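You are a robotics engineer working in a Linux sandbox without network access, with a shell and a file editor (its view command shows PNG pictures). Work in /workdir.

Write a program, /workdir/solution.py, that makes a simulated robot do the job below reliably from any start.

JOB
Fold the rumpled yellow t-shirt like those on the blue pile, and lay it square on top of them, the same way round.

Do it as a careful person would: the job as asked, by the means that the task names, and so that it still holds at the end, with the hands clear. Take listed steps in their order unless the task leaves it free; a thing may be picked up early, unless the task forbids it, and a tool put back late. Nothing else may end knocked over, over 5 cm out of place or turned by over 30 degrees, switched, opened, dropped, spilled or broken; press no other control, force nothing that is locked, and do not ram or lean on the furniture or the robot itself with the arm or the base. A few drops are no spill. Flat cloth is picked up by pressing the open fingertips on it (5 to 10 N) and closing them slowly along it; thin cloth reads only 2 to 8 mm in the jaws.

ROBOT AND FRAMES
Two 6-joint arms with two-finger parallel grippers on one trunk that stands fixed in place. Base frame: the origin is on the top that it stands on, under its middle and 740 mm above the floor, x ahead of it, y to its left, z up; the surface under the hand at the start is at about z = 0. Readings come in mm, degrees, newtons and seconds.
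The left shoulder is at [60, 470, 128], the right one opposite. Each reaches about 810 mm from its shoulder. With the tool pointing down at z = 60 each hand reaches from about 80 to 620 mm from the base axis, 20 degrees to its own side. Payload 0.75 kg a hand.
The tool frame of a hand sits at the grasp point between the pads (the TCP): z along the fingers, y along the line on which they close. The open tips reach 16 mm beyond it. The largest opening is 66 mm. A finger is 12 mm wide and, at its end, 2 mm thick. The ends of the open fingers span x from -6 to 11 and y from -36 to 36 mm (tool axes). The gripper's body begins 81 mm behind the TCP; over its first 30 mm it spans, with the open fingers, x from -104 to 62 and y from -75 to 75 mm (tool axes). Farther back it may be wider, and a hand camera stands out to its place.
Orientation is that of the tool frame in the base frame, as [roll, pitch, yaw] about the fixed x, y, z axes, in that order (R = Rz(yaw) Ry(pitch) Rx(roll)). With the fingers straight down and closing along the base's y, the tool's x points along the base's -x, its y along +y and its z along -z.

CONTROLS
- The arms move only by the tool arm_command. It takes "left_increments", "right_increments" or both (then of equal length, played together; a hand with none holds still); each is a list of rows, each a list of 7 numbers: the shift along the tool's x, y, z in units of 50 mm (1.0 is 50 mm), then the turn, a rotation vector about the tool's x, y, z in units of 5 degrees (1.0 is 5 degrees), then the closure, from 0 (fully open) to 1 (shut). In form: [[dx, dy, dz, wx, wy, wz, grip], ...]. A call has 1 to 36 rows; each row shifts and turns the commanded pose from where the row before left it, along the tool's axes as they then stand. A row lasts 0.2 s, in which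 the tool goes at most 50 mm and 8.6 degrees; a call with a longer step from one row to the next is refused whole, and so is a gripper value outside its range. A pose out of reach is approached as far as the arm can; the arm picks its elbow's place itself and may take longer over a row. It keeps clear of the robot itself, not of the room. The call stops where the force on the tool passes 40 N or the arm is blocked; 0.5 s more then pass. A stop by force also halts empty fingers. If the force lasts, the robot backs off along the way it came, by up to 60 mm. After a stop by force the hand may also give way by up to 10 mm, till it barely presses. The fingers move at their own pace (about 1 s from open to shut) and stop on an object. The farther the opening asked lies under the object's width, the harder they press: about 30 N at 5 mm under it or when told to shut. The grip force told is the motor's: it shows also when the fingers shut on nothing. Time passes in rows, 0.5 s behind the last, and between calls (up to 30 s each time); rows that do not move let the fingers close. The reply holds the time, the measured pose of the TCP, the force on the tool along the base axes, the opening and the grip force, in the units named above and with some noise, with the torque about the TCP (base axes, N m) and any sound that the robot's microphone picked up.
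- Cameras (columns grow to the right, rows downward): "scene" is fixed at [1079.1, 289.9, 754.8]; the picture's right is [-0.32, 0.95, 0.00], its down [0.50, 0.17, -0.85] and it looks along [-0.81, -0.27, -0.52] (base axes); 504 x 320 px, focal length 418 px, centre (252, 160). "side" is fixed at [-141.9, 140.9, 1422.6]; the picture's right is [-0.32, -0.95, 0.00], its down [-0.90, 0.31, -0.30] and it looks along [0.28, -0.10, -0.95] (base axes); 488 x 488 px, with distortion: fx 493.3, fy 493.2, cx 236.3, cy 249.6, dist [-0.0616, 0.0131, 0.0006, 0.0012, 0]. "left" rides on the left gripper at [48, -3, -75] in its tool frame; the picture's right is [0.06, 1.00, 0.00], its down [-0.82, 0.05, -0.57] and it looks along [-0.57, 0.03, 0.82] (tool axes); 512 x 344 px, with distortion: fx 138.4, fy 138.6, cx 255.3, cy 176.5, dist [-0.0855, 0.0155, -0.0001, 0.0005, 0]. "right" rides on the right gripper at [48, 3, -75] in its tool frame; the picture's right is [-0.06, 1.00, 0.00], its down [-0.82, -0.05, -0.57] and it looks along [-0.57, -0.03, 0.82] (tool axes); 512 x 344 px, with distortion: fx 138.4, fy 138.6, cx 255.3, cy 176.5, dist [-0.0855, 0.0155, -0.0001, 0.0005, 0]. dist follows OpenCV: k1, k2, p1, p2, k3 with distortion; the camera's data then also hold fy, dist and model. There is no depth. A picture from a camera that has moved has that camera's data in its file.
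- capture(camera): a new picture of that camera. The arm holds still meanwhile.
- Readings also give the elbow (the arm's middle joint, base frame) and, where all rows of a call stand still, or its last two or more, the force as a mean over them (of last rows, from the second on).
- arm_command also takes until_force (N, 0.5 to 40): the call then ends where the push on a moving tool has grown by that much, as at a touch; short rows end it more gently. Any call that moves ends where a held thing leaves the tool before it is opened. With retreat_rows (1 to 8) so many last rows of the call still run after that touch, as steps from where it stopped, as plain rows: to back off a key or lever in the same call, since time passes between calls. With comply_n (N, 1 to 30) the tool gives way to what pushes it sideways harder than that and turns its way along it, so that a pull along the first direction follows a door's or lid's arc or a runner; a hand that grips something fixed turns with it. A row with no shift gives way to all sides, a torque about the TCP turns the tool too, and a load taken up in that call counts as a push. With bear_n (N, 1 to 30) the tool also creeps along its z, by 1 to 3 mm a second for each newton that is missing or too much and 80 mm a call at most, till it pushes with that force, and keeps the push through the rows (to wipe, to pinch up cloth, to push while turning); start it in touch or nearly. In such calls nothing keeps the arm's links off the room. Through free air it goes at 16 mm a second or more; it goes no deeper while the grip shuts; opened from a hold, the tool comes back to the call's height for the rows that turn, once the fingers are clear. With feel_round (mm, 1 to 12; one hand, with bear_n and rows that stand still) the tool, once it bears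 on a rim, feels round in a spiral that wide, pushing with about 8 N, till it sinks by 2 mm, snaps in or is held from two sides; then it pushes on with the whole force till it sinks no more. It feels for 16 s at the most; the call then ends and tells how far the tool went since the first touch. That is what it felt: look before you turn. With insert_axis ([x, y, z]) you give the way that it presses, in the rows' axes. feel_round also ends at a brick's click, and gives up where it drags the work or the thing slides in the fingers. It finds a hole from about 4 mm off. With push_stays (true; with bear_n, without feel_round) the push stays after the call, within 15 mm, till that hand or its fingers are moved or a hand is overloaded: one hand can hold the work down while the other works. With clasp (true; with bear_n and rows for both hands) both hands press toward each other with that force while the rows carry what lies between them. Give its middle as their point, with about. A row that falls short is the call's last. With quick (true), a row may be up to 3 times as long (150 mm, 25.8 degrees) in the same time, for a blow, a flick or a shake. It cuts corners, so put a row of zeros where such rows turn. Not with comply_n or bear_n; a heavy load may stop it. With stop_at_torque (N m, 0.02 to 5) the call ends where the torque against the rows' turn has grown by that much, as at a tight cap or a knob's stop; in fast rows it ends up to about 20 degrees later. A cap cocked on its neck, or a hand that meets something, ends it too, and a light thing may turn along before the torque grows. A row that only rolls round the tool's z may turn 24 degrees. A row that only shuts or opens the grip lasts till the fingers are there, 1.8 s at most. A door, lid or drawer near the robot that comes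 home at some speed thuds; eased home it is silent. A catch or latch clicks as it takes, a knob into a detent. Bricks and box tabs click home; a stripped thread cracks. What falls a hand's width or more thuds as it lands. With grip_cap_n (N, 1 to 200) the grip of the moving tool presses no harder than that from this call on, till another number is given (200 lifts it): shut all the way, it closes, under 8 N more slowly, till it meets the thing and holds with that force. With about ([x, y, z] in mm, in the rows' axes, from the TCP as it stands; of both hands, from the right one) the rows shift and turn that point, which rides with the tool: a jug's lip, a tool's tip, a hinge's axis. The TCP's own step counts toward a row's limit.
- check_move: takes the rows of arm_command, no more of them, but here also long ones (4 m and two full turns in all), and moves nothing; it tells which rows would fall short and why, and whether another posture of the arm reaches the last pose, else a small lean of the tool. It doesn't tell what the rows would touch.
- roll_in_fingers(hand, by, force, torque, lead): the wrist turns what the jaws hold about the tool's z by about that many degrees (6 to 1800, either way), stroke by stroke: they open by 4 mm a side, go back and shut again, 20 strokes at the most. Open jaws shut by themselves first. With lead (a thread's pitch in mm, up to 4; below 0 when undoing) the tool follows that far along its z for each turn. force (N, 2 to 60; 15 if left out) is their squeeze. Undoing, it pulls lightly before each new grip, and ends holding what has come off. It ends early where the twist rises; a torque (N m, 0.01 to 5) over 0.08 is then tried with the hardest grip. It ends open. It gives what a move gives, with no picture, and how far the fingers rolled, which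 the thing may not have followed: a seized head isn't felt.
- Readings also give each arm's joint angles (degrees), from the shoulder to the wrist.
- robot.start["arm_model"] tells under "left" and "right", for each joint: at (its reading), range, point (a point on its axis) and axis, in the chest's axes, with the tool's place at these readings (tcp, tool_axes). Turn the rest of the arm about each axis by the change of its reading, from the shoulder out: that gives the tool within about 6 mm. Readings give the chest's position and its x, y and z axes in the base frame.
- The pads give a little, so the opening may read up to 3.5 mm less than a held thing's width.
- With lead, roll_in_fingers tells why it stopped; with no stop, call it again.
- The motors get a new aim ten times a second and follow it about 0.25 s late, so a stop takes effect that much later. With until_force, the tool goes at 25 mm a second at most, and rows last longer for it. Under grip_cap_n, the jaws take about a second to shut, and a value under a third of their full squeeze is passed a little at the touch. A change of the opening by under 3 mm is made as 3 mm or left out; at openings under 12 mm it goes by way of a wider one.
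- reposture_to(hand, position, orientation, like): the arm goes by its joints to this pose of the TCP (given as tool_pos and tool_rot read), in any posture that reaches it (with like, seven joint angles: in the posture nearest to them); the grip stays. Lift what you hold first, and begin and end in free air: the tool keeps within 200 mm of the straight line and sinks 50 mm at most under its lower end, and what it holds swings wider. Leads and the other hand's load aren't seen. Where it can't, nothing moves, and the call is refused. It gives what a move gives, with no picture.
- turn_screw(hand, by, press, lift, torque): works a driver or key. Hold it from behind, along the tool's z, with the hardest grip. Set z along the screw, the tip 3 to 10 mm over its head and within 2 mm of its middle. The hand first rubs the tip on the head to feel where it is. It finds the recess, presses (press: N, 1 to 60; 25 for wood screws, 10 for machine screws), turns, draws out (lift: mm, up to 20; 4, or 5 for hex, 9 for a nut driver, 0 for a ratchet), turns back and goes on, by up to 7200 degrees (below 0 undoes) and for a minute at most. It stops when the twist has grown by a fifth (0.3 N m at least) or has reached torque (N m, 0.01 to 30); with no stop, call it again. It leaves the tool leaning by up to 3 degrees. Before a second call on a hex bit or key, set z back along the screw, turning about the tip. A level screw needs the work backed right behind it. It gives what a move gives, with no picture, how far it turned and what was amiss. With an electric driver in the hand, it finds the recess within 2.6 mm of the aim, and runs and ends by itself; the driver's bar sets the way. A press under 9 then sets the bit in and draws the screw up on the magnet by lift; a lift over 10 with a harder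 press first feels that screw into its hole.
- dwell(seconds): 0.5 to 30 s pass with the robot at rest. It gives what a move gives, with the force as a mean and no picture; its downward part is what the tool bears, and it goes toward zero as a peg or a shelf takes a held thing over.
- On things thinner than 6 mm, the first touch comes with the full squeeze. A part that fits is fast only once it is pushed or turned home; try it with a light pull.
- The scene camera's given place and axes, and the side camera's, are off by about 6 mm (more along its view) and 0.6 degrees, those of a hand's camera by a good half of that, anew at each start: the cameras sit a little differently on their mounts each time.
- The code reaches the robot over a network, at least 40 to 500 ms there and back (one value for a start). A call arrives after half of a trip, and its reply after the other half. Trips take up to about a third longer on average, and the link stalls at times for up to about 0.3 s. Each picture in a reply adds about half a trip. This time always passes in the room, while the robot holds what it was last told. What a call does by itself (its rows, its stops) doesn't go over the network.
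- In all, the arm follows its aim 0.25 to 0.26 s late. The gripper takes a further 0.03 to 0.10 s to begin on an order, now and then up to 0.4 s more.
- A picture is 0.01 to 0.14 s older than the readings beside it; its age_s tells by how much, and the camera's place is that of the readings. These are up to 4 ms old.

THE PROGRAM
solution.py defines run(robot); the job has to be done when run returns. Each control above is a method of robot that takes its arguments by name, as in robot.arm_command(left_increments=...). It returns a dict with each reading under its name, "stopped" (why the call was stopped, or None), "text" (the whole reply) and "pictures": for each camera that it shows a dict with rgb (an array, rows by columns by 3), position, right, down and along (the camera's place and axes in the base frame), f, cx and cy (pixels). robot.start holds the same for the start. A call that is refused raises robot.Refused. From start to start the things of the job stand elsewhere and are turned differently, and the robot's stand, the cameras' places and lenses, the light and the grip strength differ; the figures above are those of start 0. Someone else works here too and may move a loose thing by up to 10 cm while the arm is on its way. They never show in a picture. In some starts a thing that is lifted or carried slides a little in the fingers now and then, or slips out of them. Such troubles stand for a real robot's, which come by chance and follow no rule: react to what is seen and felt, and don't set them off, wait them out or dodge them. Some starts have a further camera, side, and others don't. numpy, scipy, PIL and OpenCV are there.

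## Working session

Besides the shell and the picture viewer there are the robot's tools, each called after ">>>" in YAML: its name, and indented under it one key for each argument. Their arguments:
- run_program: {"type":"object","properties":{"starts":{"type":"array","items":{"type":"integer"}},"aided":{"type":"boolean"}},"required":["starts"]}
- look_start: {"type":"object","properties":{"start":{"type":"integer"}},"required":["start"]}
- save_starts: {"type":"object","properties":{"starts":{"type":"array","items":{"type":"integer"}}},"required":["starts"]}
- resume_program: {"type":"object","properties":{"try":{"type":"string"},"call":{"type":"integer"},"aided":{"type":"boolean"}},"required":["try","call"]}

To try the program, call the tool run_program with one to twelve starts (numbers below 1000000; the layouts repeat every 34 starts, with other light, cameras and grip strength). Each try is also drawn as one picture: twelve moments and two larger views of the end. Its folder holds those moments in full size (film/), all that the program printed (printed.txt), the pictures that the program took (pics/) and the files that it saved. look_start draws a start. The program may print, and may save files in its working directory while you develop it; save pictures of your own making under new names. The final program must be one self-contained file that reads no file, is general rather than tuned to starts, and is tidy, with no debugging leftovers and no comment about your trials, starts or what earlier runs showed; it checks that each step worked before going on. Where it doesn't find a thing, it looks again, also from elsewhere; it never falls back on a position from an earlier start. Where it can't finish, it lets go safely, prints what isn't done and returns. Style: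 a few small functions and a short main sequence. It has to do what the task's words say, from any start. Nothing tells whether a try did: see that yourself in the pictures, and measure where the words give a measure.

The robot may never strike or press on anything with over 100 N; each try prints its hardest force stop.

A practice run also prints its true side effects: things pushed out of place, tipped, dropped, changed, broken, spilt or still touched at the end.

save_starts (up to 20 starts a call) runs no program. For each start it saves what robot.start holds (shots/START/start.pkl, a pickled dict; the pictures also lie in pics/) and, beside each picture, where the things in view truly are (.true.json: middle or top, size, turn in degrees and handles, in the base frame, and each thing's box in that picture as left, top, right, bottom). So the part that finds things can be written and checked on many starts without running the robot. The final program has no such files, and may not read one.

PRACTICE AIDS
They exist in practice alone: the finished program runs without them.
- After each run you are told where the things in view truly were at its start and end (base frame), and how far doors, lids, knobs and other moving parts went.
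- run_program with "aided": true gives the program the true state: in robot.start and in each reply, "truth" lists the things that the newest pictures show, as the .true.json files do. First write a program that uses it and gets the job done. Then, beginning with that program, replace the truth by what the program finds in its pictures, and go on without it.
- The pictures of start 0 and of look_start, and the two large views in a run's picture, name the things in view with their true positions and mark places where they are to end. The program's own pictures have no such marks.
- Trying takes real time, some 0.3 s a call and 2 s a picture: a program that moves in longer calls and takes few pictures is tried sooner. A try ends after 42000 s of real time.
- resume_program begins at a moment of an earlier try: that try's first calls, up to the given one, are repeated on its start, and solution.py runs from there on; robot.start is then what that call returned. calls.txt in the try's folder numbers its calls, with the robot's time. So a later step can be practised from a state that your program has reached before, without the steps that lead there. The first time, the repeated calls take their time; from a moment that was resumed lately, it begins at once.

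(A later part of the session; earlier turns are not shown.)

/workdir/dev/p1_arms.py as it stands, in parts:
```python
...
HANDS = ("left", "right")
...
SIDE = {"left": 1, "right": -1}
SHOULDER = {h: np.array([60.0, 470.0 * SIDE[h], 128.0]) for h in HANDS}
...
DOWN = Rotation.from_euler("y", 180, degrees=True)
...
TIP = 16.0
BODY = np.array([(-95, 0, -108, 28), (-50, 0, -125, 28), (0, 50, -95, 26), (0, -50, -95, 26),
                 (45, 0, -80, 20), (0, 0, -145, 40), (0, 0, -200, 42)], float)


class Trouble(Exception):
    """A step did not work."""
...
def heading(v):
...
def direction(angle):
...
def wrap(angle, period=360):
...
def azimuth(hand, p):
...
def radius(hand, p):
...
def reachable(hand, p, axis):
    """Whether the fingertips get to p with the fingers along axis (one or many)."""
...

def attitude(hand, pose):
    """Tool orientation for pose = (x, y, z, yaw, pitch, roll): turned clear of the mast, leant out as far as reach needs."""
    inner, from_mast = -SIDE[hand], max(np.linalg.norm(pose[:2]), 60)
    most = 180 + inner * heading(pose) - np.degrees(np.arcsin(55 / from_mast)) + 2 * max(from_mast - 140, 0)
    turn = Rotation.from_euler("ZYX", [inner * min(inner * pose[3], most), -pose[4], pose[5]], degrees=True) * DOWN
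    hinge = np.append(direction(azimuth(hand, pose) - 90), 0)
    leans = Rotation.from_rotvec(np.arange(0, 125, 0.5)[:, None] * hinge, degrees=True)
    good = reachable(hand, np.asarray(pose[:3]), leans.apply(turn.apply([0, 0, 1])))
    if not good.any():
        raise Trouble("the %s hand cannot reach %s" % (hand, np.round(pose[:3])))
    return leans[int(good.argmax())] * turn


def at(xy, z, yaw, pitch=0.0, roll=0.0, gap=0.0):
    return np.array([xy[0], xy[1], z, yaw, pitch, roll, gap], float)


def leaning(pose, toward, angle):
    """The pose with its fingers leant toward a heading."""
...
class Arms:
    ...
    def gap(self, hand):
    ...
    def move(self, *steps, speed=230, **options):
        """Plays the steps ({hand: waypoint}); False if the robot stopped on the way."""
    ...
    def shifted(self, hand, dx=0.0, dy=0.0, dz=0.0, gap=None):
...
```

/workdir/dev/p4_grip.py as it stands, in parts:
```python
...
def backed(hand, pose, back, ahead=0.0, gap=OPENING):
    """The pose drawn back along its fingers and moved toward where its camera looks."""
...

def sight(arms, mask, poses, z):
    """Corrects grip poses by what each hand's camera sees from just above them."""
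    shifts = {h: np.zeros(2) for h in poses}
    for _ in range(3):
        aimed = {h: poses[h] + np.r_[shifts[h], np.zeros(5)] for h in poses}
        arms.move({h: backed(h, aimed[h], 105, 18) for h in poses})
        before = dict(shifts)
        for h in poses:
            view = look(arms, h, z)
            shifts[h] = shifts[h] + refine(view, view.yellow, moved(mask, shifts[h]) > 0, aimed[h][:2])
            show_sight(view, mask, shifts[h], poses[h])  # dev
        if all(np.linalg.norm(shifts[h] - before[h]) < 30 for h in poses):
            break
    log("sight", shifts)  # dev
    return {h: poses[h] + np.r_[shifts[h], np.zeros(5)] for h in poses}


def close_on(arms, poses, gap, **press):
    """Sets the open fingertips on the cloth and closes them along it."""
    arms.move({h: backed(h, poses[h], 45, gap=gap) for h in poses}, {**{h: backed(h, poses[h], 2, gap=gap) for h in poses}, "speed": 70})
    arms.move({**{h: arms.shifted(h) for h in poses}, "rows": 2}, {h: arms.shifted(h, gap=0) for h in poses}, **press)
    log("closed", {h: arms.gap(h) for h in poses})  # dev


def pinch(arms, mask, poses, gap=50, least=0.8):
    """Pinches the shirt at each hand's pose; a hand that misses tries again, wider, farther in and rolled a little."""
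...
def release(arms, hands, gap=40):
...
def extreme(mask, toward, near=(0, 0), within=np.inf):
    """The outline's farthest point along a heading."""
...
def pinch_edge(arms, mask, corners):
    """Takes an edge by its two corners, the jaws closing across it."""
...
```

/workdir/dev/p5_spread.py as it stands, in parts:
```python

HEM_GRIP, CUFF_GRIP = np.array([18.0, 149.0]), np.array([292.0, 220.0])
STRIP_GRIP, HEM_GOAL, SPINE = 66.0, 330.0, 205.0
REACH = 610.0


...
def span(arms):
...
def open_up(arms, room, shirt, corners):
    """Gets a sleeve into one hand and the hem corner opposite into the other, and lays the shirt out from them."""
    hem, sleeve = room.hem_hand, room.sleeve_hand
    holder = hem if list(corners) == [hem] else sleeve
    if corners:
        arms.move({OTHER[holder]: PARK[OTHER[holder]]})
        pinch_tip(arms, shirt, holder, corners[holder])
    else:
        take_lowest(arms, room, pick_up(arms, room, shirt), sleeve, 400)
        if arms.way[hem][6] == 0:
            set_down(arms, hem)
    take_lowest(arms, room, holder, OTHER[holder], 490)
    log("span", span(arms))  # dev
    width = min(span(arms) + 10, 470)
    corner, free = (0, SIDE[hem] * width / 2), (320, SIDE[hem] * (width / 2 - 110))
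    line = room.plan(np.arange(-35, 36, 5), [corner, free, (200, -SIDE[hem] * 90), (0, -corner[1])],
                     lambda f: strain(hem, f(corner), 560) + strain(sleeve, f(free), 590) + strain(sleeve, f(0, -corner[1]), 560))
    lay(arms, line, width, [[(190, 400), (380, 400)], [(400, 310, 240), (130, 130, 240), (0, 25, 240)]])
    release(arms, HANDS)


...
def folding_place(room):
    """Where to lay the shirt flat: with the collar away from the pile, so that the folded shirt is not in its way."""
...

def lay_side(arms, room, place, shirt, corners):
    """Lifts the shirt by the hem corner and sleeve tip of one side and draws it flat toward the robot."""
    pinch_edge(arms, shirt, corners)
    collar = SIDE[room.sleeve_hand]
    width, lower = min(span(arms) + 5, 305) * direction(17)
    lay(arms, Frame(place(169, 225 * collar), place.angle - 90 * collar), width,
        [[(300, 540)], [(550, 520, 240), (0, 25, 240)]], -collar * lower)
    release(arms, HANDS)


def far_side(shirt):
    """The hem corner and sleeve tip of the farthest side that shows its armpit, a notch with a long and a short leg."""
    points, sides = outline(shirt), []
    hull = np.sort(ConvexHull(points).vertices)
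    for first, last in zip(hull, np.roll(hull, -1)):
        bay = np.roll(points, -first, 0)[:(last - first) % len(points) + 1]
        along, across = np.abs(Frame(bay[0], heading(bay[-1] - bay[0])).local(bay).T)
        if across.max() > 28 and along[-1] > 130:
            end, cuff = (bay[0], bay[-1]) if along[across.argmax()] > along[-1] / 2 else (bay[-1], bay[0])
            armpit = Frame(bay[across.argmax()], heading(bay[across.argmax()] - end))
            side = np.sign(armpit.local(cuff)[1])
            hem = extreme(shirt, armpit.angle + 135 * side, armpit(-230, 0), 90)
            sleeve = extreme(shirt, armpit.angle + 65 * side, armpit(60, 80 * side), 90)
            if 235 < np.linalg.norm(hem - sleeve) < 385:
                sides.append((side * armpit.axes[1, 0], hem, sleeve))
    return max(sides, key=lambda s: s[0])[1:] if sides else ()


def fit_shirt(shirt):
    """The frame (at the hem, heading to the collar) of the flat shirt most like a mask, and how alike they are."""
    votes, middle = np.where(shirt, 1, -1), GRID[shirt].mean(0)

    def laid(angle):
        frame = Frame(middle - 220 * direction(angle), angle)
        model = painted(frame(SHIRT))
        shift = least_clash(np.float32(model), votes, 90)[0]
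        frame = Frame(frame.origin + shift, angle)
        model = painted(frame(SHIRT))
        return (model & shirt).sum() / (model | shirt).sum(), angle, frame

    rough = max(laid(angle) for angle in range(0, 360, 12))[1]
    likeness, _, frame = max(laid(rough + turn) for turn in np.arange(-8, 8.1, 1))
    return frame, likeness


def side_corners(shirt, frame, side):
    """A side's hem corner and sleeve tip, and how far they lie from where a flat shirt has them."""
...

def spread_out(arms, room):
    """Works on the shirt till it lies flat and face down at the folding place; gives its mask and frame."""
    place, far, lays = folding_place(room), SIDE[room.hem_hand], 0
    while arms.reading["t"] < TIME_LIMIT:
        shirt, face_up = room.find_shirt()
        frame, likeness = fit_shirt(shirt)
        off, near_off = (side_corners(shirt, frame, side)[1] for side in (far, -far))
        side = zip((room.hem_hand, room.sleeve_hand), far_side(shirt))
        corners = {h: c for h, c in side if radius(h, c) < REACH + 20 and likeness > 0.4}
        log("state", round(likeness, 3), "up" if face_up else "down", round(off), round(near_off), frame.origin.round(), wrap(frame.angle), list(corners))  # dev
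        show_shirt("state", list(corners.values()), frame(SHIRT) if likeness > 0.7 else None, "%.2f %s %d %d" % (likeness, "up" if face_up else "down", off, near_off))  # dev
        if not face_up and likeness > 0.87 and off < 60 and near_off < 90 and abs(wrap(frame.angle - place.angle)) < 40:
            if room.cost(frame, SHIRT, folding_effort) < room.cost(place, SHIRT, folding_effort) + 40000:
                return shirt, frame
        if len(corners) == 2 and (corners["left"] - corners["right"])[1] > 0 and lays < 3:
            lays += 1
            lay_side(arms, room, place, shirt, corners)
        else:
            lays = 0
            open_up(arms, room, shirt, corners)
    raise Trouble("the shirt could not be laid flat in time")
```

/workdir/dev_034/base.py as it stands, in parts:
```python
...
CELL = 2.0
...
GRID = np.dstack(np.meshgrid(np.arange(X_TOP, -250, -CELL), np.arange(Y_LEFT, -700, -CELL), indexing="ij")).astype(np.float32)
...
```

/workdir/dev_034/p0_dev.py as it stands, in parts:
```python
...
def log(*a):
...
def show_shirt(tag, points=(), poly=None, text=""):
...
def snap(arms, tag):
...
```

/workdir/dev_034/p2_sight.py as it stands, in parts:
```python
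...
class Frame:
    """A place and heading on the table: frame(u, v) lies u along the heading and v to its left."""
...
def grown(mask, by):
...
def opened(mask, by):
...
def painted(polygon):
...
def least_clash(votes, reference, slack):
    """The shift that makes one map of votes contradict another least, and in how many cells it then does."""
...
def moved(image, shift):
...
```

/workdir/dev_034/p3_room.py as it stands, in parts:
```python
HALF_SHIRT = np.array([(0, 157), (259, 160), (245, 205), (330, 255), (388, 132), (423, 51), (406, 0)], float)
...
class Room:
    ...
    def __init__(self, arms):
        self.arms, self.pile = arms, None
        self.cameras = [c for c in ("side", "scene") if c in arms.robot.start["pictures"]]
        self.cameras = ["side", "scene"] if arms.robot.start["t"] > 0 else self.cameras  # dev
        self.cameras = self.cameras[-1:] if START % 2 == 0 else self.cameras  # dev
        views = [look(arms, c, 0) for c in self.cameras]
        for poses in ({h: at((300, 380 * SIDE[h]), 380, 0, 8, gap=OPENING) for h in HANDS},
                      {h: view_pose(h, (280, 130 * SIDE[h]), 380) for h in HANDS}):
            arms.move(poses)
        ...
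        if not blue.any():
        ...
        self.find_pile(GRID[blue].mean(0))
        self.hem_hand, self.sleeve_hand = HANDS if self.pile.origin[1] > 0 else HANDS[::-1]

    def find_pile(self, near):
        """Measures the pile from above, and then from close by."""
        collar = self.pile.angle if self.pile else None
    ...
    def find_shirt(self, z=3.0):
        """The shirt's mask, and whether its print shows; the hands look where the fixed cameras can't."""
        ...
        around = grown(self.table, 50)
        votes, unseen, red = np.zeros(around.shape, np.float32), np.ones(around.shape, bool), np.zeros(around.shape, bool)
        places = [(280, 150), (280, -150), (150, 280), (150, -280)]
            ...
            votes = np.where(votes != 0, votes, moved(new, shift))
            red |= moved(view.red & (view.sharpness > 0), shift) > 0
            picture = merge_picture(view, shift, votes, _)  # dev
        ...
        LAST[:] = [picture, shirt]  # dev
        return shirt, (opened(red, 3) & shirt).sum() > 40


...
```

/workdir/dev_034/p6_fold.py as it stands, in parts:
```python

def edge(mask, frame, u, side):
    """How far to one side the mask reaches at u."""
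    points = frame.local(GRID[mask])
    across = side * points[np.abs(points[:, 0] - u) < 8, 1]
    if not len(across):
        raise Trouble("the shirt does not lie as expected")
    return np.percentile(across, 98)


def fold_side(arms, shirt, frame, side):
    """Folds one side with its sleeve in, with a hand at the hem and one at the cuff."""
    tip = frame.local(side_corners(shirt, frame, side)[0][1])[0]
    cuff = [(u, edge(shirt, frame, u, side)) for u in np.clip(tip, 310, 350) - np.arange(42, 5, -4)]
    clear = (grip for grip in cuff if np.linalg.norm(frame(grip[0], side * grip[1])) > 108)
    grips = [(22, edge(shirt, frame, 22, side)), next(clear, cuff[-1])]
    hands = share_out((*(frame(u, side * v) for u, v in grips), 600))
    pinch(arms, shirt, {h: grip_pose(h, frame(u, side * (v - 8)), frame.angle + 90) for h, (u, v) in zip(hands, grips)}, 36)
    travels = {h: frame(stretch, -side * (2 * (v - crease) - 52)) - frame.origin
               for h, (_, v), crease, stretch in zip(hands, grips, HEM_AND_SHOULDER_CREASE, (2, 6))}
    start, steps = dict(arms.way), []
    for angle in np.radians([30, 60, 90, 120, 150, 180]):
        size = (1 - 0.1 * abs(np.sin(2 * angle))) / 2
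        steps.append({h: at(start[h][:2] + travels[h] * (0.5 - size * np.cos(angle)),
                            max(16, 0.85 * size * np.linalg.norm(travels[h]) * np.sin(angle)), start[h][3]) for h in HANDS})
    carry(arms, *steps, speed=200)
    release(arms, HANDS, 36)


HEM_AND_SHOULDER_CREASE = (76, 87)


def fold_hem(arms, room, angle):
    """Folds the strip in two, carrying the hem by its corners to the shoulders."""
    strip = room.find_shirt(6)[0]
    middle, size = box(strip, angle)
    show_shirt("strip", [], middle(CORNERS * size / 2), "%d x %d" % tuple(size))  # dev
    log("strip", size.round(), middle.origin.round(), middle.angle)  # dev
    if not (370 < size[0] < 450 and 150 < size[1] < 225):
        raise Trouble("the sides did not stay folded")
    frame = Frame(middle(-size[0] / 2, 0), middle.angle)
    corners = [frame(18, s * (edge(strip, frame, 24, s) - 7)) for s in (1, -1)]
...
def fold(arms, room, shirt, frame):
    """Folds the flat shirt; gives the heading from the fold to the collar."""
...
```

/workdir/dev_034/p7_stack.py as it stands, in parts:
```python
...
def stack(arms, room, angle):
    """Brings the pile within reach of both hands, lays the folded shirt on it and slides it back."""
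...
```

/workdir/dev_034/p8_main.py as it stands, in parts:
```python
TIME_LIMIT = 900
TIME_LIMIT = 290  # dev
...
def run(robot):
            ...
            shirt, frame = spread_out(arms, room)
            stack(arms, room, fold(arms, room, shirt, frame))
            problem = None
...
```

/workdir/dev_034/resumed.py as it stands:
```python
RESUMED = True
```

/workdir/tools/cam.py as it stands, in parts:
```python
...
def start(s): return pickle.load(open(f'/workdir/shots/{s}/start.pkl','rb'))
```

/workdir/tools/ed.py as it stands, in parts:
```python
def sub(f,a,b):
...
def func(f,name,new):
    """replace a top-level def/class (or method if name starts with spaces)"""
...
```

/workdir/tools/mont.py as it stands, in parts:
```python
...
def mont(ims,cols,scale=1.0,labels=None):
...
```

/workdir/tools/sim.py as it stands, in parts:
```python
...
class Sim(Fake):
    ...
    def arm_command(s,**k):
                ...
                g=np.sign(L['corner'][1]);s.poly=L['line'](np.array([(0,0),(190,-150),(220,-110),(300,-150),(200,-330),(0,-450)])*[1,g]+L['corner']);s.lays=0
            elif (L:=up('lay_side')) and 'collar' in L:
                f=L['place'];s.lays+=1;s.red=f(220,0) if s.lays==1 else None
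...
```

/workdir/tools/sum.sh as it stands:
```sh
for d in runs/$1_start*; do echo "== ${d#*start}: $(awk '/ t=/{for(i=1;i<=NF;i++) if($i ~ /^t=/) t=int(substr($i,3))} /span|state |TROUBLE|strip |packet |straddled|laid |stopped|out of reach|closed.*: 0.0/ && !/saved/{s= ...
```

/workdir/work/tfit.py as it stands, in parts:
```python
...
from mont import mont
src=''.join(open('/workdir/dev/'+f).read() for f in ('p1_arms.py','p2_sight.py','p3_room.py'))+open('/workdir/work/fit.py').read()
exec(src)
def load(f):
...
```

```bash
cd /workdir && cat > work/mast.py <<'E'
import json,re,sys,numpy as np
from scipy.spatial.transform import Rotation
BODY = np.array([(-95, 0, -108, 28), (-50, 0, -125, 28), (0, 50, -95, 26), (0, -50, -95, 26),
                 (45, 0, -80, 20), (0, 0, -145, 40), (0, 0, -200, 42),(0,36,0,6),(0,-36,0,6)], float)
R=[]
for s in (0,1,2,13):
    for h,p,q,t in json.load(open(f'runs/036_start{s}/probe.json')):
        if 'row 1' in t or 'stretch' in t: continue
        bad="robot's body" in t
        if not bad and 'every' not in t: continue
        pts=np.array(p)+Rotation.from_quat(q).apply(BODY[:,:3])
        c=np.linalg.norm(pts[:,:2],axis=1)-BODY[:,3]
        k=c.argmin()
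        short=float(re.search(r'short by ([\d.]+)',t).group(1)) if bad else 0
        R.append((c[k],k,pts[k].round(),bad,short,h,np.round(p)))
R.sort(key=lambda r:r[0])
print(len(R),sum(r[3] for r in R))
for lo in range(-40,130,10):
    rr=[r for r in R if lo<=r[0]<lo+10]; print(lo,len(rr),sum(r[3] for r in rr))
for r in R:
    if r[3] and r[0]>20: print(round(r[0]),r[1:])
print()
for r in R:
    if not r[3] and r[0]<20: print(round(r[0]),r[1:])
E
python work/mast.py
```

```text
886 69
-40 0 0
-30 6 3
-20 12 9
-10 30 18
0 33 14
10 46 10
20 52 11
30 57 2
40 66 1
50 83 1
60 63 0
70 60 0
80 75 0
90 60 0
100 49 0
110 56 0
120 39 0
22 (np.int64(3), array([ 38., -29.,  97.]), True, 50.0, 'left', array([65., 46., 25.]))
23 (np.int64(1), array([ 50.,   6., 150.]), True, 22.0, 'left', array([57., 58., 26.]))
23 (np.int64(2), array([ 40.,  29., 124.]), True, 30.0, 'right', array([81., 19., 26.]))
24 (np.int64(2), array([ 46., -20., 118.]), True, 25.0, 'right', array([76., 26., 26.]))
25 (np.int64(3), array([  1.,  51., 155.]), True, 6.0, 'left', array([26., 84., 56.]))
25 (np.int64(2), array([ 20.,  47., 314.]), True, 49.0, 'left', array([ -4.,  83., 216.]))
26 (np.int64(3), array([ 52.,   3., 115.]), True, 8.0, 'left', array([110., -12.,  26.]))
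26 (np.int64(2), array([51.,  8., 96.]), True, 13.0, 'right', array([ 86., -65.,  24.]))
26 (np.int64(2), array([ 21., -47., 128.]), True, 17.0, 'right', array([ 33., -79.,  26.]))
30 (np.int64(0), array([-51.,  27., 147.]), True, 11.0, 'left', array([ 29., 104.,  56.]))
30 (np.int64(1), array([-14.,  56., 243.]), True, 19.0, 'left', array([ 23.,  80., 116.]))
33 (np.int64(2), array([ 57.,  12., 121.]), True, 19.0, 'right', array([ 73., -35.,  26.]))
34 (np.int64(0), array([-55.,  29., 163.]), True, 9.0, 'left', array([-17., 117.,  56.]))
47 (np.int64(7), array([ 50., -17.,  56.]), True, 13.0, 'right', array([ 63., -50.,  55.]))
52 (np.int64(8), array([-24.,  52.,  33.]), True, 12.0, 'left', array([-10.,  85.,  25.]))

-26 (np.int64(0), array([ -1.,   2., 319.]), False, 0, 'left', array([ 73.,  70., 216.]))
-26 (np.int64(6), array([ 11., -12., 402.]), False, 0, 'left', array([ 80.,   6., 215.]))
-23 (np.int64(6), array([ -6., -18., 400.]), False, 0, 'right', array([ 66., -42., 215.]))
-20 (np.int64(0), array([ -8.,   0., 285.]), False, 0, 'right', array([  40., -116.,  215.]))
-17 (np.int64(0), array([ -3.,  11., 333.]), False, 0, 'left', array([ 21.,  90., 216.]))
-16 (np.int64(6), array([ 20., -16., 402.]), False, 0, 'right', array([ 89.,  -2., 215.]))
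-9 (np.int64(6), array([ 32.,   5., 296.]), False, 0, 'right', array([ 57., -75., 115.]))
-9 (np.int64(1), array([-11.,  16., 424.]), False, 0, 'left', array([ 64.,  41., 315.]))
-9 (np.int64(0), array([ 19.,   2., 434.]), False, 0, 'left', array([-13.,  77., 316.]))
-8 (np.int64(0), array([-20.,   4., 415.]), False, 0, 'right', array([ 34., -85., 316.]))
-6 (np.int64(0), array([ 19.,  10., 237.]), False, 0, 'right', array([ 73., -45., 116.]))
-4 (np.int64(0), array([ 23.,   8., 422.]), False, 0, 'right', array([ 55., -83., 316.]))
-4 (np.int64(0), array([ 19., -16., 224.]), False, 0, 'left', array([ 76.,  60., 116.]))
-3 (np.int64(0), array([ -2., -25., 343.]), False, 0, 'right', array([ 24., -87., 215.]))
-3 (np.int64(1), array([-10., -23., 434.]), False, 0, 'right', array([ 44., -59., 316.]))
-2 (np.int64(0), array([-14.,  21., 441.]), False, 0, 'left', array([ 39.,  68., 316.]))
-2 (np.int64(0), array([ 21., -15., 418.]), False, 0, 'right', array([117., -47., 315.]))
-1 (np.int64(0), array([ 23., -14., 424.]), False, 0, 'left', array([ 39.,  79., 315.]))
2 (np.int64(0), array([ 26., -16., 438.]), False, 0, 'left', array([ 65.,  48., 316.]))
3 (np.int64(0), array([ 31.,  -4., 436.]), False, 0, 'right', array([ 16., -82., 316.]))
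3 (np.int64(6), array([ 32.,  32., 242.]), False, 0, 'left', array([ 84., -14.,  55.]))
4 (np.int64(0), array([  7.,  31., 437.]), False, 0, 'left', array([ 35., 103., 316.]))
4 (np.int64(0), array([-17., -27., 318.]), False, 0, 'right', array([  40., -111.,  216.]))
5 (np.int64(6), array([ 44., -16., 314.]), False, 0, 'left', array([ 72., -17., 116.]))
5 (np.int64(2), array([ 31.,  -1., 409.]), False, 0, 'right', array([ 70., -36., 316.]))
6 (np.int64(0), array([ 21.,  26., 165.]), False, 0, 'left', array([ 23., 120.,  56.]))
6 (np.int64(0), array([-20.,  27., 323.]), False, 0, 'left', array([ 69.,  60., 216.]))
6 (np.int64(0), array([ 30.,  17., 315.]), False, 0, 'right', array([ 34., -88., 216.]))
7 (np.int64(0), array([ -2., -35., 278.]), False, 0, 'right', array([ -14., -163.,  215.]))
7 (np.int64(2), array([ 23., -24., 306.]), False, 0, 'right', array([ 78.,  -6., 216.]))
7 (np.int64(0), array([  1.,  35., 325.]), False, 0, 'left', array([ 49., 114., 215.]))
7 (np.int64(0), array([ 32.,  15., 129.]), False, 0, 'left', array([ 68., 109.,  26.]))
9 (np.int64(6), array([ 51.,   5., 249.]), False, 0, 'right', array([103.,   5.,  55.]))
10 (np.int64(0), array([ 16., -34., 333.]), False, 0, 'right', array([  26., -116.,  215.]))
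10 (np.int64(6), array([ 46., -24., 399.]), False, 0, 'right', array([123., -31., 215.]))
10 (np.int64(2), array([ 27., -23., 211.]), False, 0, 'right', array([ 30., -73., 116.]))
10 (np.int64(2), array([ 25., -26., 388.]), False, 0, 'right', array([ 89.,  19., 315.]))
10 (np.int64(1), array([ 34., -18., 341.]), False, 0, 'left', array([ 80.,   1., 216.]))
10 (np.int64(3), array([  6.,  36., 300.]), False, 0, 'left', array([ 69.,  30., 214.]))
11 (np.int64(2), array([  4., -37., 308.]), False, 0, 'right', array([ -4., -90., 215.]))
11 (np.int64(1), array([ 33., -20., 235.]), False, 0, 'right', array([ 16., -80., 116.]))
11 (np.int64(0), array([ 25., -30., 164.]), False, 0, 'left', array([90., 40., 56.]))
12 (np.int64(3), array([ 33.,  18., 210.]), False, 0, 'left', array([ 82.,  -1., 116.]))
12 (np.int64(0), array([-38., -13., 420.]), False, 0, 'right', array([ 23., -89., 314.]))
13 (np.int64(0), array([ 28.,  29., 164.]), False, 0, 'left', array([91., 99., 56.]))
13 (np.int64(0), array([ 41.,  -1., 286.]), False, 0, 'right', array([ -16., -113.,  215.]))
13 (np.int64(3), array([ 24.,  31., 393.]), False, 0, 'left', array([ 77.,  80., 314.]))
13 (np.int64(6), array([ 52., -17., 403.]), False, 0, 'right', array([ 49., -84., 215.]))
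13 (np.int64(0), array([  4.,  41., 215.]), False, 0, 'left', array([106.,  44., 114.]))
14 (np.int64(0), array([ 38.,  18., 431.]), False, 0, 'left', array([ -9.,  90., 316.]))
14 (np.int64(6), array([ 56.,  -1., 250.]), False, 0, 'right', array([ 89., -37.,  56.]))
14 (np.int64(0), array([ 34., -26., 176.]), False, 0, 'right', array([ 64., -98.,  56.]))
15 (np.int64(2), array([ 31., -26., 209.]), False, 0, 'right', array([ 85., -27., 116.]))
15 (np.int64(2), array([ 31., -26., 211.]), False, 0, 'right', array([ 80., -22., 116.]))
15 (np.int64(2), array([ 22., -34., 204.]), False, 0, 'right', array([ 80., -55., 116.]))
15 (np.int64(0), array([ 42., -10., 442.]), False, 0, 'right', array([ 76., -70., 315.]))
15 (np.int64(0), array([ 17.,  39., 142.]), False, 0, 'left', array([90., 83., 26.]))
16 (np.int64(2), array([ 28., -31., 312.]), False, 0, 'right', array([ 34., -78., 215.]))
16 (np.int64(0), array([  0., -44., 276.]), False, 0, 'right', array([  61., -159.,  214.]))
16 (np.int64(0), array([-33.,  30., 428.]), False, 0, 'left', array([ 18., 105., 316.]))
16 (np.int64(0), array([ 39., -20., 186.]), False, 0, 'right', array([ 55., -76.,  54.]))
16 (np.int64(0), array([ 27.,  36., 342.]), False, 0, 'left', array([ 50., 100., 216.]))
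17 (np.int64(0), array([ 13., -43., 146.]), False, 0, 'right', array([  35., -118.,   26.]))
17 (np.int64(3), array([  9.,  42., 405.]), False, 0, 'left', array([ 64.,  65., 316.]))
17 (np.int64(0), array([ 12., -44., 201.]), False, 0, 'right', array([  53., -151.,  114.]))
18 (np.int64(2), array([ 36., -26., 194.]), False, 0, 'right', array([ 90., -74., 114.]))
18 (np.int64(0), array([ 34., -32., 125.]), False, 0, 'left', array([62., 68., 26.]))
18 (np.int64(0), array([ -8., -46., 136.]), False, 0, 'right', array([  21., -133.,   25.]))
19 (np.int64(2), array([ 17., -42., 151.]), False, 0, 'right', array([ 18., -91.,  56.]))
19 (np.int64(3), array([ 11.,  44., 202.]), False, 0, 'left', array([ 10., 107., 115.]))
19 (np.int64(0), array([ 14., -45., 341.]), False, 0, 'right', array([  -4., -113.,  215.]))
20 (np.int64(3), array([ 19., -41., 188.]), False, 0, 'left', array([ 94., -18., 115.]))
20 (np.int64(0), array([ 41., -25., 320.]), False, 0, 'left', array([120.,  35., 216.]))
```

```bash
cd /workdir; bash tools/sum.sh 035 | cut -c1-330; python - <<'E'
import sys,glob,cv2
sys.path.insert(0,'/workdir/tools')
from mont import mont
S=[];L=[]
for d in sorted(glob.glob('runs/035_start*')):
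    f=sorted(glob.glob(d+'/d*state*.jpg'))[1]
    S.append(cv2.imread(f));L.append(d.split('start')[1])
cv2.imwrite('view/a.png',mont(S,4,1.25,L))
E
```

```text
== 0: 0.271down 355/420@13; span 379@83; 0.636up 85/225@99; 0.912down 115/26@200; TROUBLE the shirt could not be laid flat in time@294; 
== 1: 0.2up 343/351@12; span 372@69; 0.618down 156/175@83; 0.85up 93/39@184; TROUBLE the shirt could not be laid flat in time@275; 
== 12: 0.209up 332/327@18; span 334@94; 0.556down 149/222@111; 0.76down 26/97@217; TROUBLE the shirt could not be laid flat in time@316; 
== 13: 0.202up 330/333@10; span 361@77; 0.497up 180/142@93; span 403@154; 0.546up 207/173@169; TROUBLE the shirt could not be laid flat in time@262; 
== 17: 0.201down 354/360@13; span 434@73; 0.606down 109/182@87; 0.761up 142/80@201; REACH@205; REACH@207; closed {'left': 0.0, 'right': 0.0}@209; REACH@212; REACH@214; closed {'left': 0.0, 'right': 0.0}@216; STOP in row 3 (right hand): the arm was blocked (hand on the robot's body);@218; REACH@219; REACH@222; closed {'left': 0.0
== 196: 0.223down 340/451@12; span 385@64; 0.518down 219/199@81; span 386@151; 0.567down 208/170@167; span 437@235; 0.77down 39/202@250; TROUBLE the shirt could not be laid flat in time@346; 
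== 2: 0.219down 336/347@18; span 410@83; 0.669up 46/220@101; 0.923down 58/72@217; strip [418. 196.] [230.  17.] 88.60282135009766@251; packet [211. 218.] [229. 120.] 88.60282135009766@295; straddled {'left': 8.2, 'right': 7.4}@308; laid [-6. -5.] [220. 209.] 6 {'shirt': {'name': 'yellow t-sh@327; REACH@332; REACH@333; STOP in ro
== 3: 0.2down 343/312@18; span 324@97; 0.569down 101/243@111; 0.838up 18/40@236; TROUBLE the shirt could not be laid flat in time@341; 
== 4: 0.212up 347/322@16; span 439@74; 0.588down 93/205@91; 0.862up 115/43@199; span 451@272; TROUBLE the shirt could not be laid flat in time@282; 
== 55: 0.206down 354/337@16; span 414@86; 0.791up 40/59@100; span 400@142; 0.547down 129/223@156; span 354@193; 0.522up 205/250@207; span 337@256; TROUBLE the shirt could not be laid flat in time@266; 
== 7: 0.204up 351/332@18; span 429@89; 0.615down 87/178@109; 0.721up 191/125@229; REACH@268; REACH@289; REACH@299; REACH@322; REACH@336; TROUBLE the shirt could not be laid flat in time@345; 
== 8: 0.239up 302/303@18; span 425@79; 0.658down 57/218@98; 0.749down 129/86@217; TROUBLE the shirt could not be laid flat in time@323; 
```

View /workdir/view/a.png

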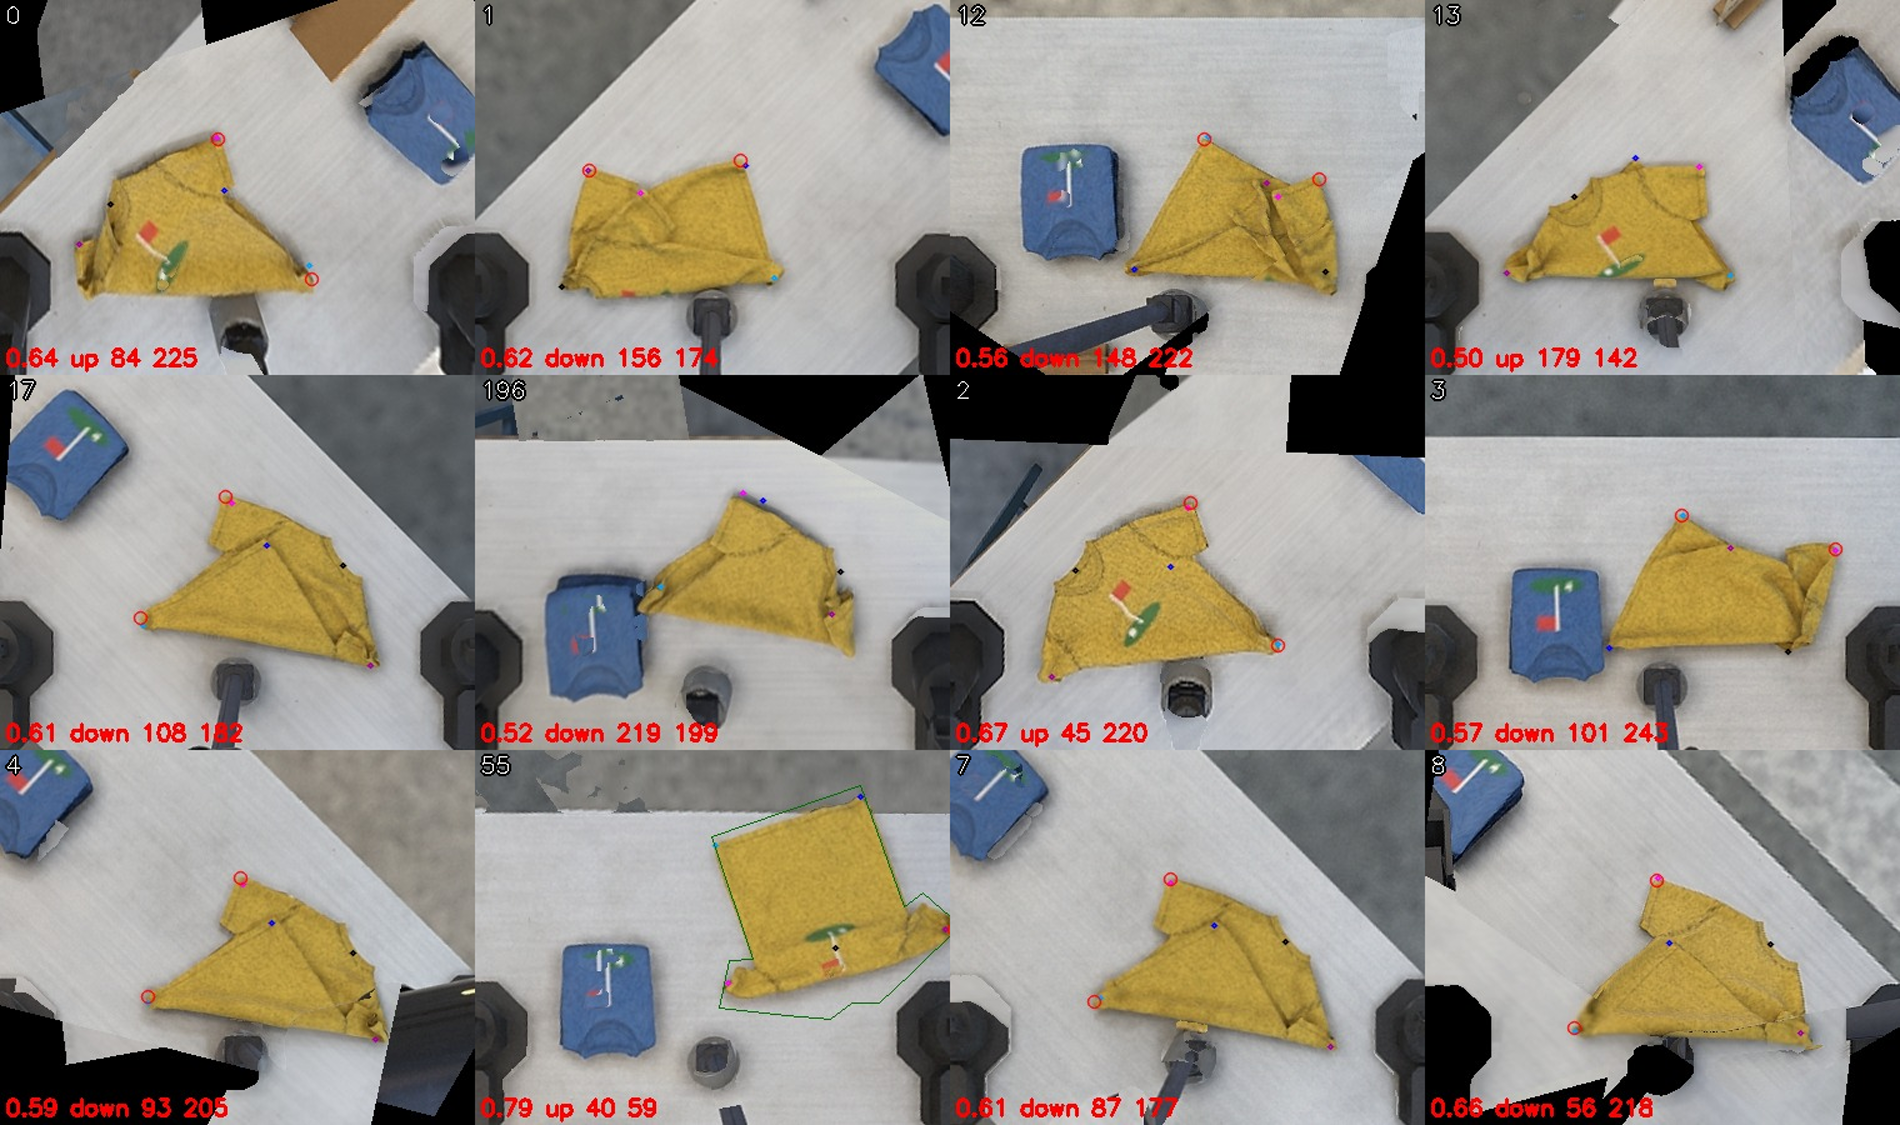

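```bash
cd /workdir && rm -rf dev_036 && cp -r dev dev_036 && sed -i 's/\bcarry(/drive(/g' dev/p[1-9]*.py && python - <<'E'
import sys; sys.path.insert(0,'tools')
from ed import *
func('p1_arms.py','attitude','''
def attitude(hand, pose):
    """Tool orientation for pose = (x, y, z, yaw, pitch, roll): kept clear of the mast, leant out as far as reach needs."""
    inner, from_mast = -SIDE[hand], max(np.linalg.norm(pose[:2]), 60)
    most = 180 + inner * heading(pose) - np.degrees(np.arcsin(55 / from_mast)) + 2 * max(from_mast - 140, 0)
    pose = np.r_[pose[:3], inner * min(inner * pose[3], most), pose[4:]]
    hinge = np.append(direction(azimuth(hand, pose) - 90), 0)
    leans = Rotation.from_rotvec(np.arange(0, 125, 0.5)[:, None] * hinge, degrees=True)
    for away in range(0, 50, 2):
        turn = Rotation.from_euler("ZYX", leaning(pose, heading(-pose), away)[3:6] * [1, -1, 1], degrees=True) * DOWN
        good = reachable(hand, pose[:3], leans.apply(turn.apply([0, 0, 1])))
        turn = leans[int(good.argmax())] * turn
        body = pose[:3] + turn.apply(BODY[:, :3] - [0, 0, TIP])
        if good.any() and (np.linalg.norm(body[:, :2], axis=1) - BODY[:, 3] > MAST_ROOM).all():
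            return turn
    raise Trouble("the %s hand cannot reach %s" % (hand, np.round(pose[:3])))
''')
sub('p1_arms.py','''(0, 0, -200, 42)], float)
''','''(0, 0, -200, 42)], float)
MAST_ROOM = np.array([20, 30, 36, 36, 36, 36, 36])
''')
func('p4_grip.py','drive','')
sub('p4_grip.py','''def sight(arms''','''def drive(arms, *steps, speed=220, **options):
    """Moves, and checks that the hands got there and that the shut ones still hold the shirt."""
    holding = [h for h in HANDS if arms.way[h][6] == 0]
    if not arms.move(*steps, speed=speed, **options):
        raise Trouble("a hand was held up")
    if any(arms.gap(h) < 0.6 for h in holding):
        raise Trouble("the shirt slipped out")


def sight(arms''')
sub('p4_grip.py','arms.move({h: backed(h, aimed[h], 105, 18) for h in poses})','drive(arms, {h: backed(h, aimed[h], 105, 18) for h in poses})')
sub('p4_grip.py','    arms.move({h: backed(h, poses[h], 45, gap=gap)','    drive(arms, {h: backed(h, poses[h], 45, gap=gap)')
s=open('dev/p4_grip.py').read().replace('\n\n\n\n\n\n','\n\n\n').replace('\n\n\n\n\n','\n\n\n'); open('dev/p4_grip.py','w').write(s)

sub('p3_room.py','red |= moved(view.red & (view.sharpness > 0), shift) > 0','printed |= moved((view.red | view.green) & (view.sharpness > 0), shift) > 0')
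sub('p3_room.py','votes, unseen, red =','votes, unseen, printed =')
sub('p3_room.py','''        return shirt, (opened(red, 3) & shirt).sum() > 40''','''        log("print", (opened(printed, 3) & grown(shirt, -10)).sum())  # dev
        return shirt, (opened(printed, 3) & grown(shirt, -10)).sum() > 50''')

sub('p5_spread.py','''HEM_GRIP, CUFF_GRIP = np.array([18.0, 149.0]), np.array([292.0, 220.0])
''','''HEM_GRIP, CUFF_GRIP = np.array([18.0, 149.0]), np.array([292.0, 220.0])
CREASE = np.array([(18.0, 72.0), (386.0, 90.0)])
FOLDED_ONCE = np.vstack([HALF_SHIRT, [(423, -51), (406, -90), (0, -72)]])
''')
func('p5_spread.py','lay','''
def lay(arms, line, width, rise, fall, lower=0.0):
    """Hangs the shirt from both hands, draws it back to a line by way of points (distance, height) and lets go.

    The left hand holds a point that much lower on the hanging shirt than the right.
    """
    turn = wrap(line.angle + 90 - heading(arms.way["left"] - arms.way["right"]))
    facing = {h: line.angle - 90 * SIDE[h] for h in HANDS}
    yaws = {h: facing[h] + np.clip(wrap(arms.way[h][3] + turn - facing[h]), -20, 20) for h in HANDS}
    drops = {h: max(lower * SIDE[h], 0) for h in HANDS}

    def poses(out, z):
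        ahead, down = direction(np.interp(z, (25, 250), (0, 90)))
        while True:
            step = {h: at(line(out + ahead * drops[h], SIDE[h] * width / 2), z - down * drops[h], yaws[h]) for h in HANDS}
            if out <= 0 or all(np.linalg.norm(step[h][:3] - SHOULDER[h]) < 745 for h in HANDS):
                return {h: leaning(step[h], line.angle, 25 * ahead) for h in HANDS}
            out -= 10

    drive(arms, {h: arms.shifted(h, dz=max(0, 110 - arms.way[h][2])) for h in HANDS}, *(poses(*p) for p in rise))
    snap(arms, "hang")  # dev
    drive(arms, *(poses(*p) for p in fall), poses(0, 25), speed=240)
    release(arms, HANDS)
''')
sub('p5_spread.py','''    lay(arms, line, width, [[(190, 400), (380, 400)], [(400, 310, 240), (130, 130, 240), (0, 25, 240)]])
    release(arms, HANDS)''','''    lay(arms, line, width, [(190, 400), (380, 400)], [(400, 310), (130, 130)])''')
func('p5_spread.py','lay_side','''
def lay_side(arms, room, place, shirt, corners):
    """Lifts the shirt by the hem corner and sleeve of one side and draws it flat toward the robot."""
    pinch_edge(arms, shirt, corners)
    width, lower = min(span(arms) + 8, 330) * direction(9)
    line = Frame(place(175, -180 * room.far), place.angle + 90 * room.far)
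    lay(arms, line, width, [(260, 500)], [(510, 480), (410, 280), (270, 105)], room.far * lower)
''')
sub('p3_room.py','''else HANDS[::-1]

    def find_pile''','''else HANDS[::-1]
        self.far = SIDE[self.hem_hand]

    def find_pile''')
sub('p5_spread.py','''            if 235 < np.linalg.norm(hem - sleeve) < 385:
                sides.append((side * armpit.axes[1, 0], hem, sleeve))''','''            outward = side * armpit.axes[1, 0]
            if 235 < np.linalg.norm(hem - sleeve) < 385 and outward > -0.2 and min(hem[0], sleeve[0]) > 60:
                sides.append((outward, hem, extreme(shirt, armpit.angle, sleeve, 55)))''')
sub('p5_spread.py','The hem corner and sleeve tip of the farthest','The hem corner and upper sleeve edge of the farthest')
func('p5_spread.py','fit_shirt','''
def fit_shirt(shirt, place, far):
    """The frame (at the hem, heading to the collar) in which the shirt's middle and far side look most as if flat."""
    shape, points = FOLDED_ONCE * [1, far], GRID[shirt]

    def laid(angle):
        local = Frame((0, 0), angle).local(points)
        frame = Frame(Frame((0, 0), angle)(local[:, 0].mean() - 220, far * (np.percentile(far * local[:, 1], 85) - 140)), angle)
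        model = painted(frame(shape))
        counts = painted(frame(np.array([(-60, -60), (480, -60), (480, 310), (-60, 310)]) * [1, far]))
        shift, clash = least_clash(np.where(model, 1, -1) * counts, np.where(shirt, 1, -1), 80)
        return 1 - clash / model.sum(), angle, Frame(frame.origin + shift, angle)

    rough = max(laid(place.angle + turn) for turn in range(-30, 31, 6))[1]
    likeness, _, frame = max(laid(rough + turn) for turn in range(-4, 5))
    return frame, likeness
''')
func('p5_spread.py','spread_out','''
def edge(mask, frame, u, side):
    """How far to one side the mask reaches at u."""
    points = frame.local(GRID[mask])
    across = side * points[np.abs(points[:, 0] - u) < 8, 1]
    if not len(across):
        raise Trouble("the shirt does not lie as expected")
    return np.percentile(across, 98)


def turn_over(arms, room, place, shirt, frame):
    """Lifts the shirt by the crease of its far side and draws it back: it lands turned over, that side folded in."""
    hands, across = (room.hem_hand, room.sleeve_hand), Frame(frame.origin, frame.angle + 90)
    ends = [-end * (edge(shirt, across, room.far * v, end) - 12) for end, v in zip((1, -1), CREASE[:, 1])]
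    points = frame(np.c_[np.clip(ends, CREASE[:, 0] - 25, CREASE[:, 0] + 25), room.far * CREASE[:, 1]])
    pinch(arms, shirt, {h: at(p, 0, frame.angle + 90 * (room.far - SIDE[h])) for h, p in zip(hands, points)}, 46, 3)
    line = Frame(place(202, -65 * room.far), place.angle + 87 * room.far)
    lay(arms, line, span(arms) + 4, [(250, 400)], [(450, 370), (360, 200), (220, 75)])


def fold_near_side(arms, room, place):
    """Turns the spread shirt over till it lies smooth and face down with one side folded; gives its mask, and its frame if so."""
    face_up = True
    for turns in range(6):
        shirt, printed = room.find_shirt()
        frame, likeness = fit_shirt(shirt, place, room.far)
        face_up, off = printed or not face_up, side_corners(shirt, frame, room.far)[1]
        log("state", round(likeness, 3), "up" if face_up else "down", round(off), turns, frame.origin.round(), wrap(frame.angle))  # dev
        show_shirt("state", list(frame(CREASE * [1, room.far])), frame(FOLDED_ONCE * [1, room.far]), "%.2f %s %d n%d" % (likeness, "up" if face_up else "down", off, turns))  # dev
        if likeness < 0.78:
            break
        crease_off = max(abs(edge(shirt, frame, u, -room.far) - v) for u, v in CREASE + [(12, 0), (-12, 0)])
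        log("crease", [round(edge(shirt, frame, u, -room.far)) for u in (30, 200, 374)])  # dev
        if turns and not face_up and likeness > 0.9 and off < 70 and crease_off < 18:
            return shirt, frame
        if turns < 5:
            turn_over(arms, room, place, shirt, frame)
    return shirt, None


def spread_out(arms, room):
    """Works on the shirt till it lies face down at the folding place, flat but for its folded near side."""
    place, shirt, lays = folding_place(room), room.find_shirt()[0], 0
    if RESUMED or arms.robot.start["t"] > 0:  # dev
        shirt, frame = fold_near_side(arms, room, place)  # dev
        if frame: return shirt, frame  # dev
    while arms.reading["t"] < TIME_LIMIT:
        side = zip((room.hem_hand, room.sleeve_hand), far_side(shirt) if shirt.sum() * CELL ** 2 > 55000 else ())
        corners = {h: c for h, c in side if radius(h, c) < REACH + 20}
        log("state", "side", "", len(corners), round(shirt.sum() * CELL ** 2 / 1000))  # dev
        show_shirt("state", list(corners.values()))  # dev
        if len(corners) == 2 and (corners["left"] - corners["right"])[1] > 0 and lays < 3:
            lay_side(arms, room, place, shirt, corners)
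            shirt, frame = fold_near_side(arms, room, place)
            if frame:
                return shirt, frame
            lays += 1
        else:
            open_up(arms, room, shirt, corners)
            shirt, lays = room.find_shirt()[0], 0
    raise Trouble("the shirt could not be laid flat in time")
''')
func('p6_fold.py','edge','')
s=open('dev/p6_fold.py').read().lstrip('\n'); open('dev/p6_fold.py','w').write('\n\n'+s)
sub('p6_fold.py','''HEM_AND_SHOULDER_CREASE = (76, 87)


''','')
sub('p6_fold.py','HEM_AND_SHOULDER_CREASE','(66, 85)')
func('p6_fold.py','fold','')
s=open('dev/p6_fold.py').read().rstrip('\n'); open('dev/p6_fold.py','w').write(s+'\n')
sub('p8_main.py','''            stack(arms, room, fold(arms, room, shirt, frame))''','''            fold_side(arms, shirt, frame, room.far)
            stack(arms, room, fold_hem(arms, room, frame.angle))''')
E
cat tools/sim.py; cat dev/resumed.py
```

```text
"""Scripted stand-in with a flat renderer: catches crashes and unreachable waypoints."""
import sys,os,pickle,json,inspect,numpy as np,cv2
from scipy.spatial.transform import Rotation as R
sys.path.insert(0,'/workdir/tools')
from fake import Fake
n=int(sys.argv[1]);wrong=len(sys.argv)>2 and sys.argv[2]=='wrong';d=f'/tmp/fake_start{n}';os.system(f'rm -rf {d}');os.makedirs(d);os.chdir(d)
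G={};exec(compile(open('/workdir/solution.py').read(),'/workdir/solution.py','exec'),G);globals().update({k:G[k] for k in('Frame','SHIRT','CORNERS','PILE','direction','GRID','painted','to_cell','HANDS')})
def up(name):
    for f in inspect.stack(0):
        if f.function==name: return f.frame.f_locals
class Sim(Fake):
    def __init__(s,n):
        super().__init__(n);T=json.load(open(f'/workdir/shots/{n%34}/pics/000_scene.true.json'))['things']+s.start['truth']+json.load(open(f'/workdir/shots/{n%34}/pics/000_left.true.json'))['things']+json.load(open(f'/workdir/shots/{n%34}/pics/000_right.true.json'))['things']
        t=[x for x in T if 'blue' in x['name'] and x['centre'][2]>20][0];s.pile=Frame(t['centre'][:2],t['yaw']+90)
        y=[x for x in T if 'yellow' in x['name']][0];s.poly=Frame(y['centre'][:2],20)([(110,0),(60,70),(0,100),(-90,60),(-100,-50),(0,-95)]);s.red=None;s.on=False;s.lays=0
        X,Y=GRID[...,0],GRID[...,1];c=s.pile.origin
        s.table=(X<c[0]+381) if c[0]<300 else (X-Y<640) if c[1]>0 else (X+Y<652)
        s.start.pop('truth');s.start['t']=0;s.r=dict(s.start);s.worst=0
    def arm_command(s,**k):
        r=super().arm_command(**k)
        for h in HANDS:
            if r[h+'_gripper_width']<=3: r[h+'_gripper_width']=7.
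        L=up('take_lowest')
        if L and 'lane' in L and not up('pinch'): s.poly=L['lane']([(60,0),(200,70),(L['length']-80,10),(200,-70)])
        if up('release'):
            if (L:=up('open_up')) and 'line' in L:
                g=np.sign(L['corner'][1]);s.poly=L['line'](np.array([(0,0),(190,-150),(220,-110),(300,-150),(200,-330),(0,-450)])*[1,g]+L['corner']);s.lays=0
            elif (L:=up('lay_side')) and 'collar' in L:
                f=L['place'];s.lays+=1;s.red=f(220,0) if s.lays==1 else None
                s.poly=f(SHIRT);s.flat=f
            elif (L:=up('fold_hem')): s.poly=s.flat([(200,90),(423,90),(423,-90),(200,-90)])
            elif (L:=up('fold_side')) and L['side']==np.sign(s.flat.axes[1,0]): s.poly=s.flat([(0,82),(420,92),(420,-92),(0,-82)])
            elif up('lay_on_pile'): s.on=True
        if (L:=up('slide_pile')) and 'u' in L and not up('find_pile'): s.pile=Frame(L['push'](L['u'],0),s.pile.angle)
        return r
    def capture(s,camera):
        p=dict(s.start['pictures'][camera])
        if camera in HANDS:
            Q0=R.from_euler('xyz',s.start[camera+'_tool_rot'],degrees=True);Q=R.from_euler('xyz',s.r[camera+'_tool_rot'],degrees=True)*Q0.inv()
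            p['position']=Q.apply(np.array(p['position'])-s.start[camera+'_tool_pos'])+s.r[camera+'_tool_pos']
            for k in('right','down','along'): p[k]=Q.apply(np.array(p[k],float))
        p['dist']=[0]*5;H,W=p['rgb'].shape[:2];u,v=np.meshgrid(np.arange(W),np.arange(H))
        ray=((u-p['cx'])/p['f'])[...,None]*np.array(p['right'])+((v-p['cy'])/p.get('fy',p['f']))[...,None]*np.array(p['down'])+np.array(p['along'])
        img=np.full((H,W,3),120,np.uint8)
        def put(mask,z,col):
            t=(z-p['position'][2])/np.minimum(ray[...,2],-1e-3);c=to_cell(np.array(p['position'][:2])+t[...,None]*ray[...,:2]).astype(np.float32)
            img[cv2.remap(mask.astype(np.uint8),c[...,0],c[...,1],cv2.INTER_NEAREST)>0]=col
        put(s.table,0,(205,205,205))
        if not s.on: put(painted(s.poly),3,(190,152,58))
        if s.red is not None: put(painted(s.red+CORNERS*18),3,(220,70,60))
        put(painted(s.pile(PILE)),41,(60,100,165));put(painted(s.pile(CORNERS*15+[-78,0])),41,(50,130,70))
        if s.on: put(painted(s.pile(PILE*1.03)),60,(190,152,58))
        put(painted(s.pile(CORNERS*18)),60 if s.on else 41,(220,70,60))
        p['rgb']=img;s.r['t']+=0.3;return {'pictures':{camera:p}}
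S=Sim(n);G['run'](S);print(n,'t=%.0f'%S.r['t'])
os.system(r"grep -v ' t=\|saved\|sight\|closed' log.txt | cut -c8-150 | head -40")
RESUMED = True
```

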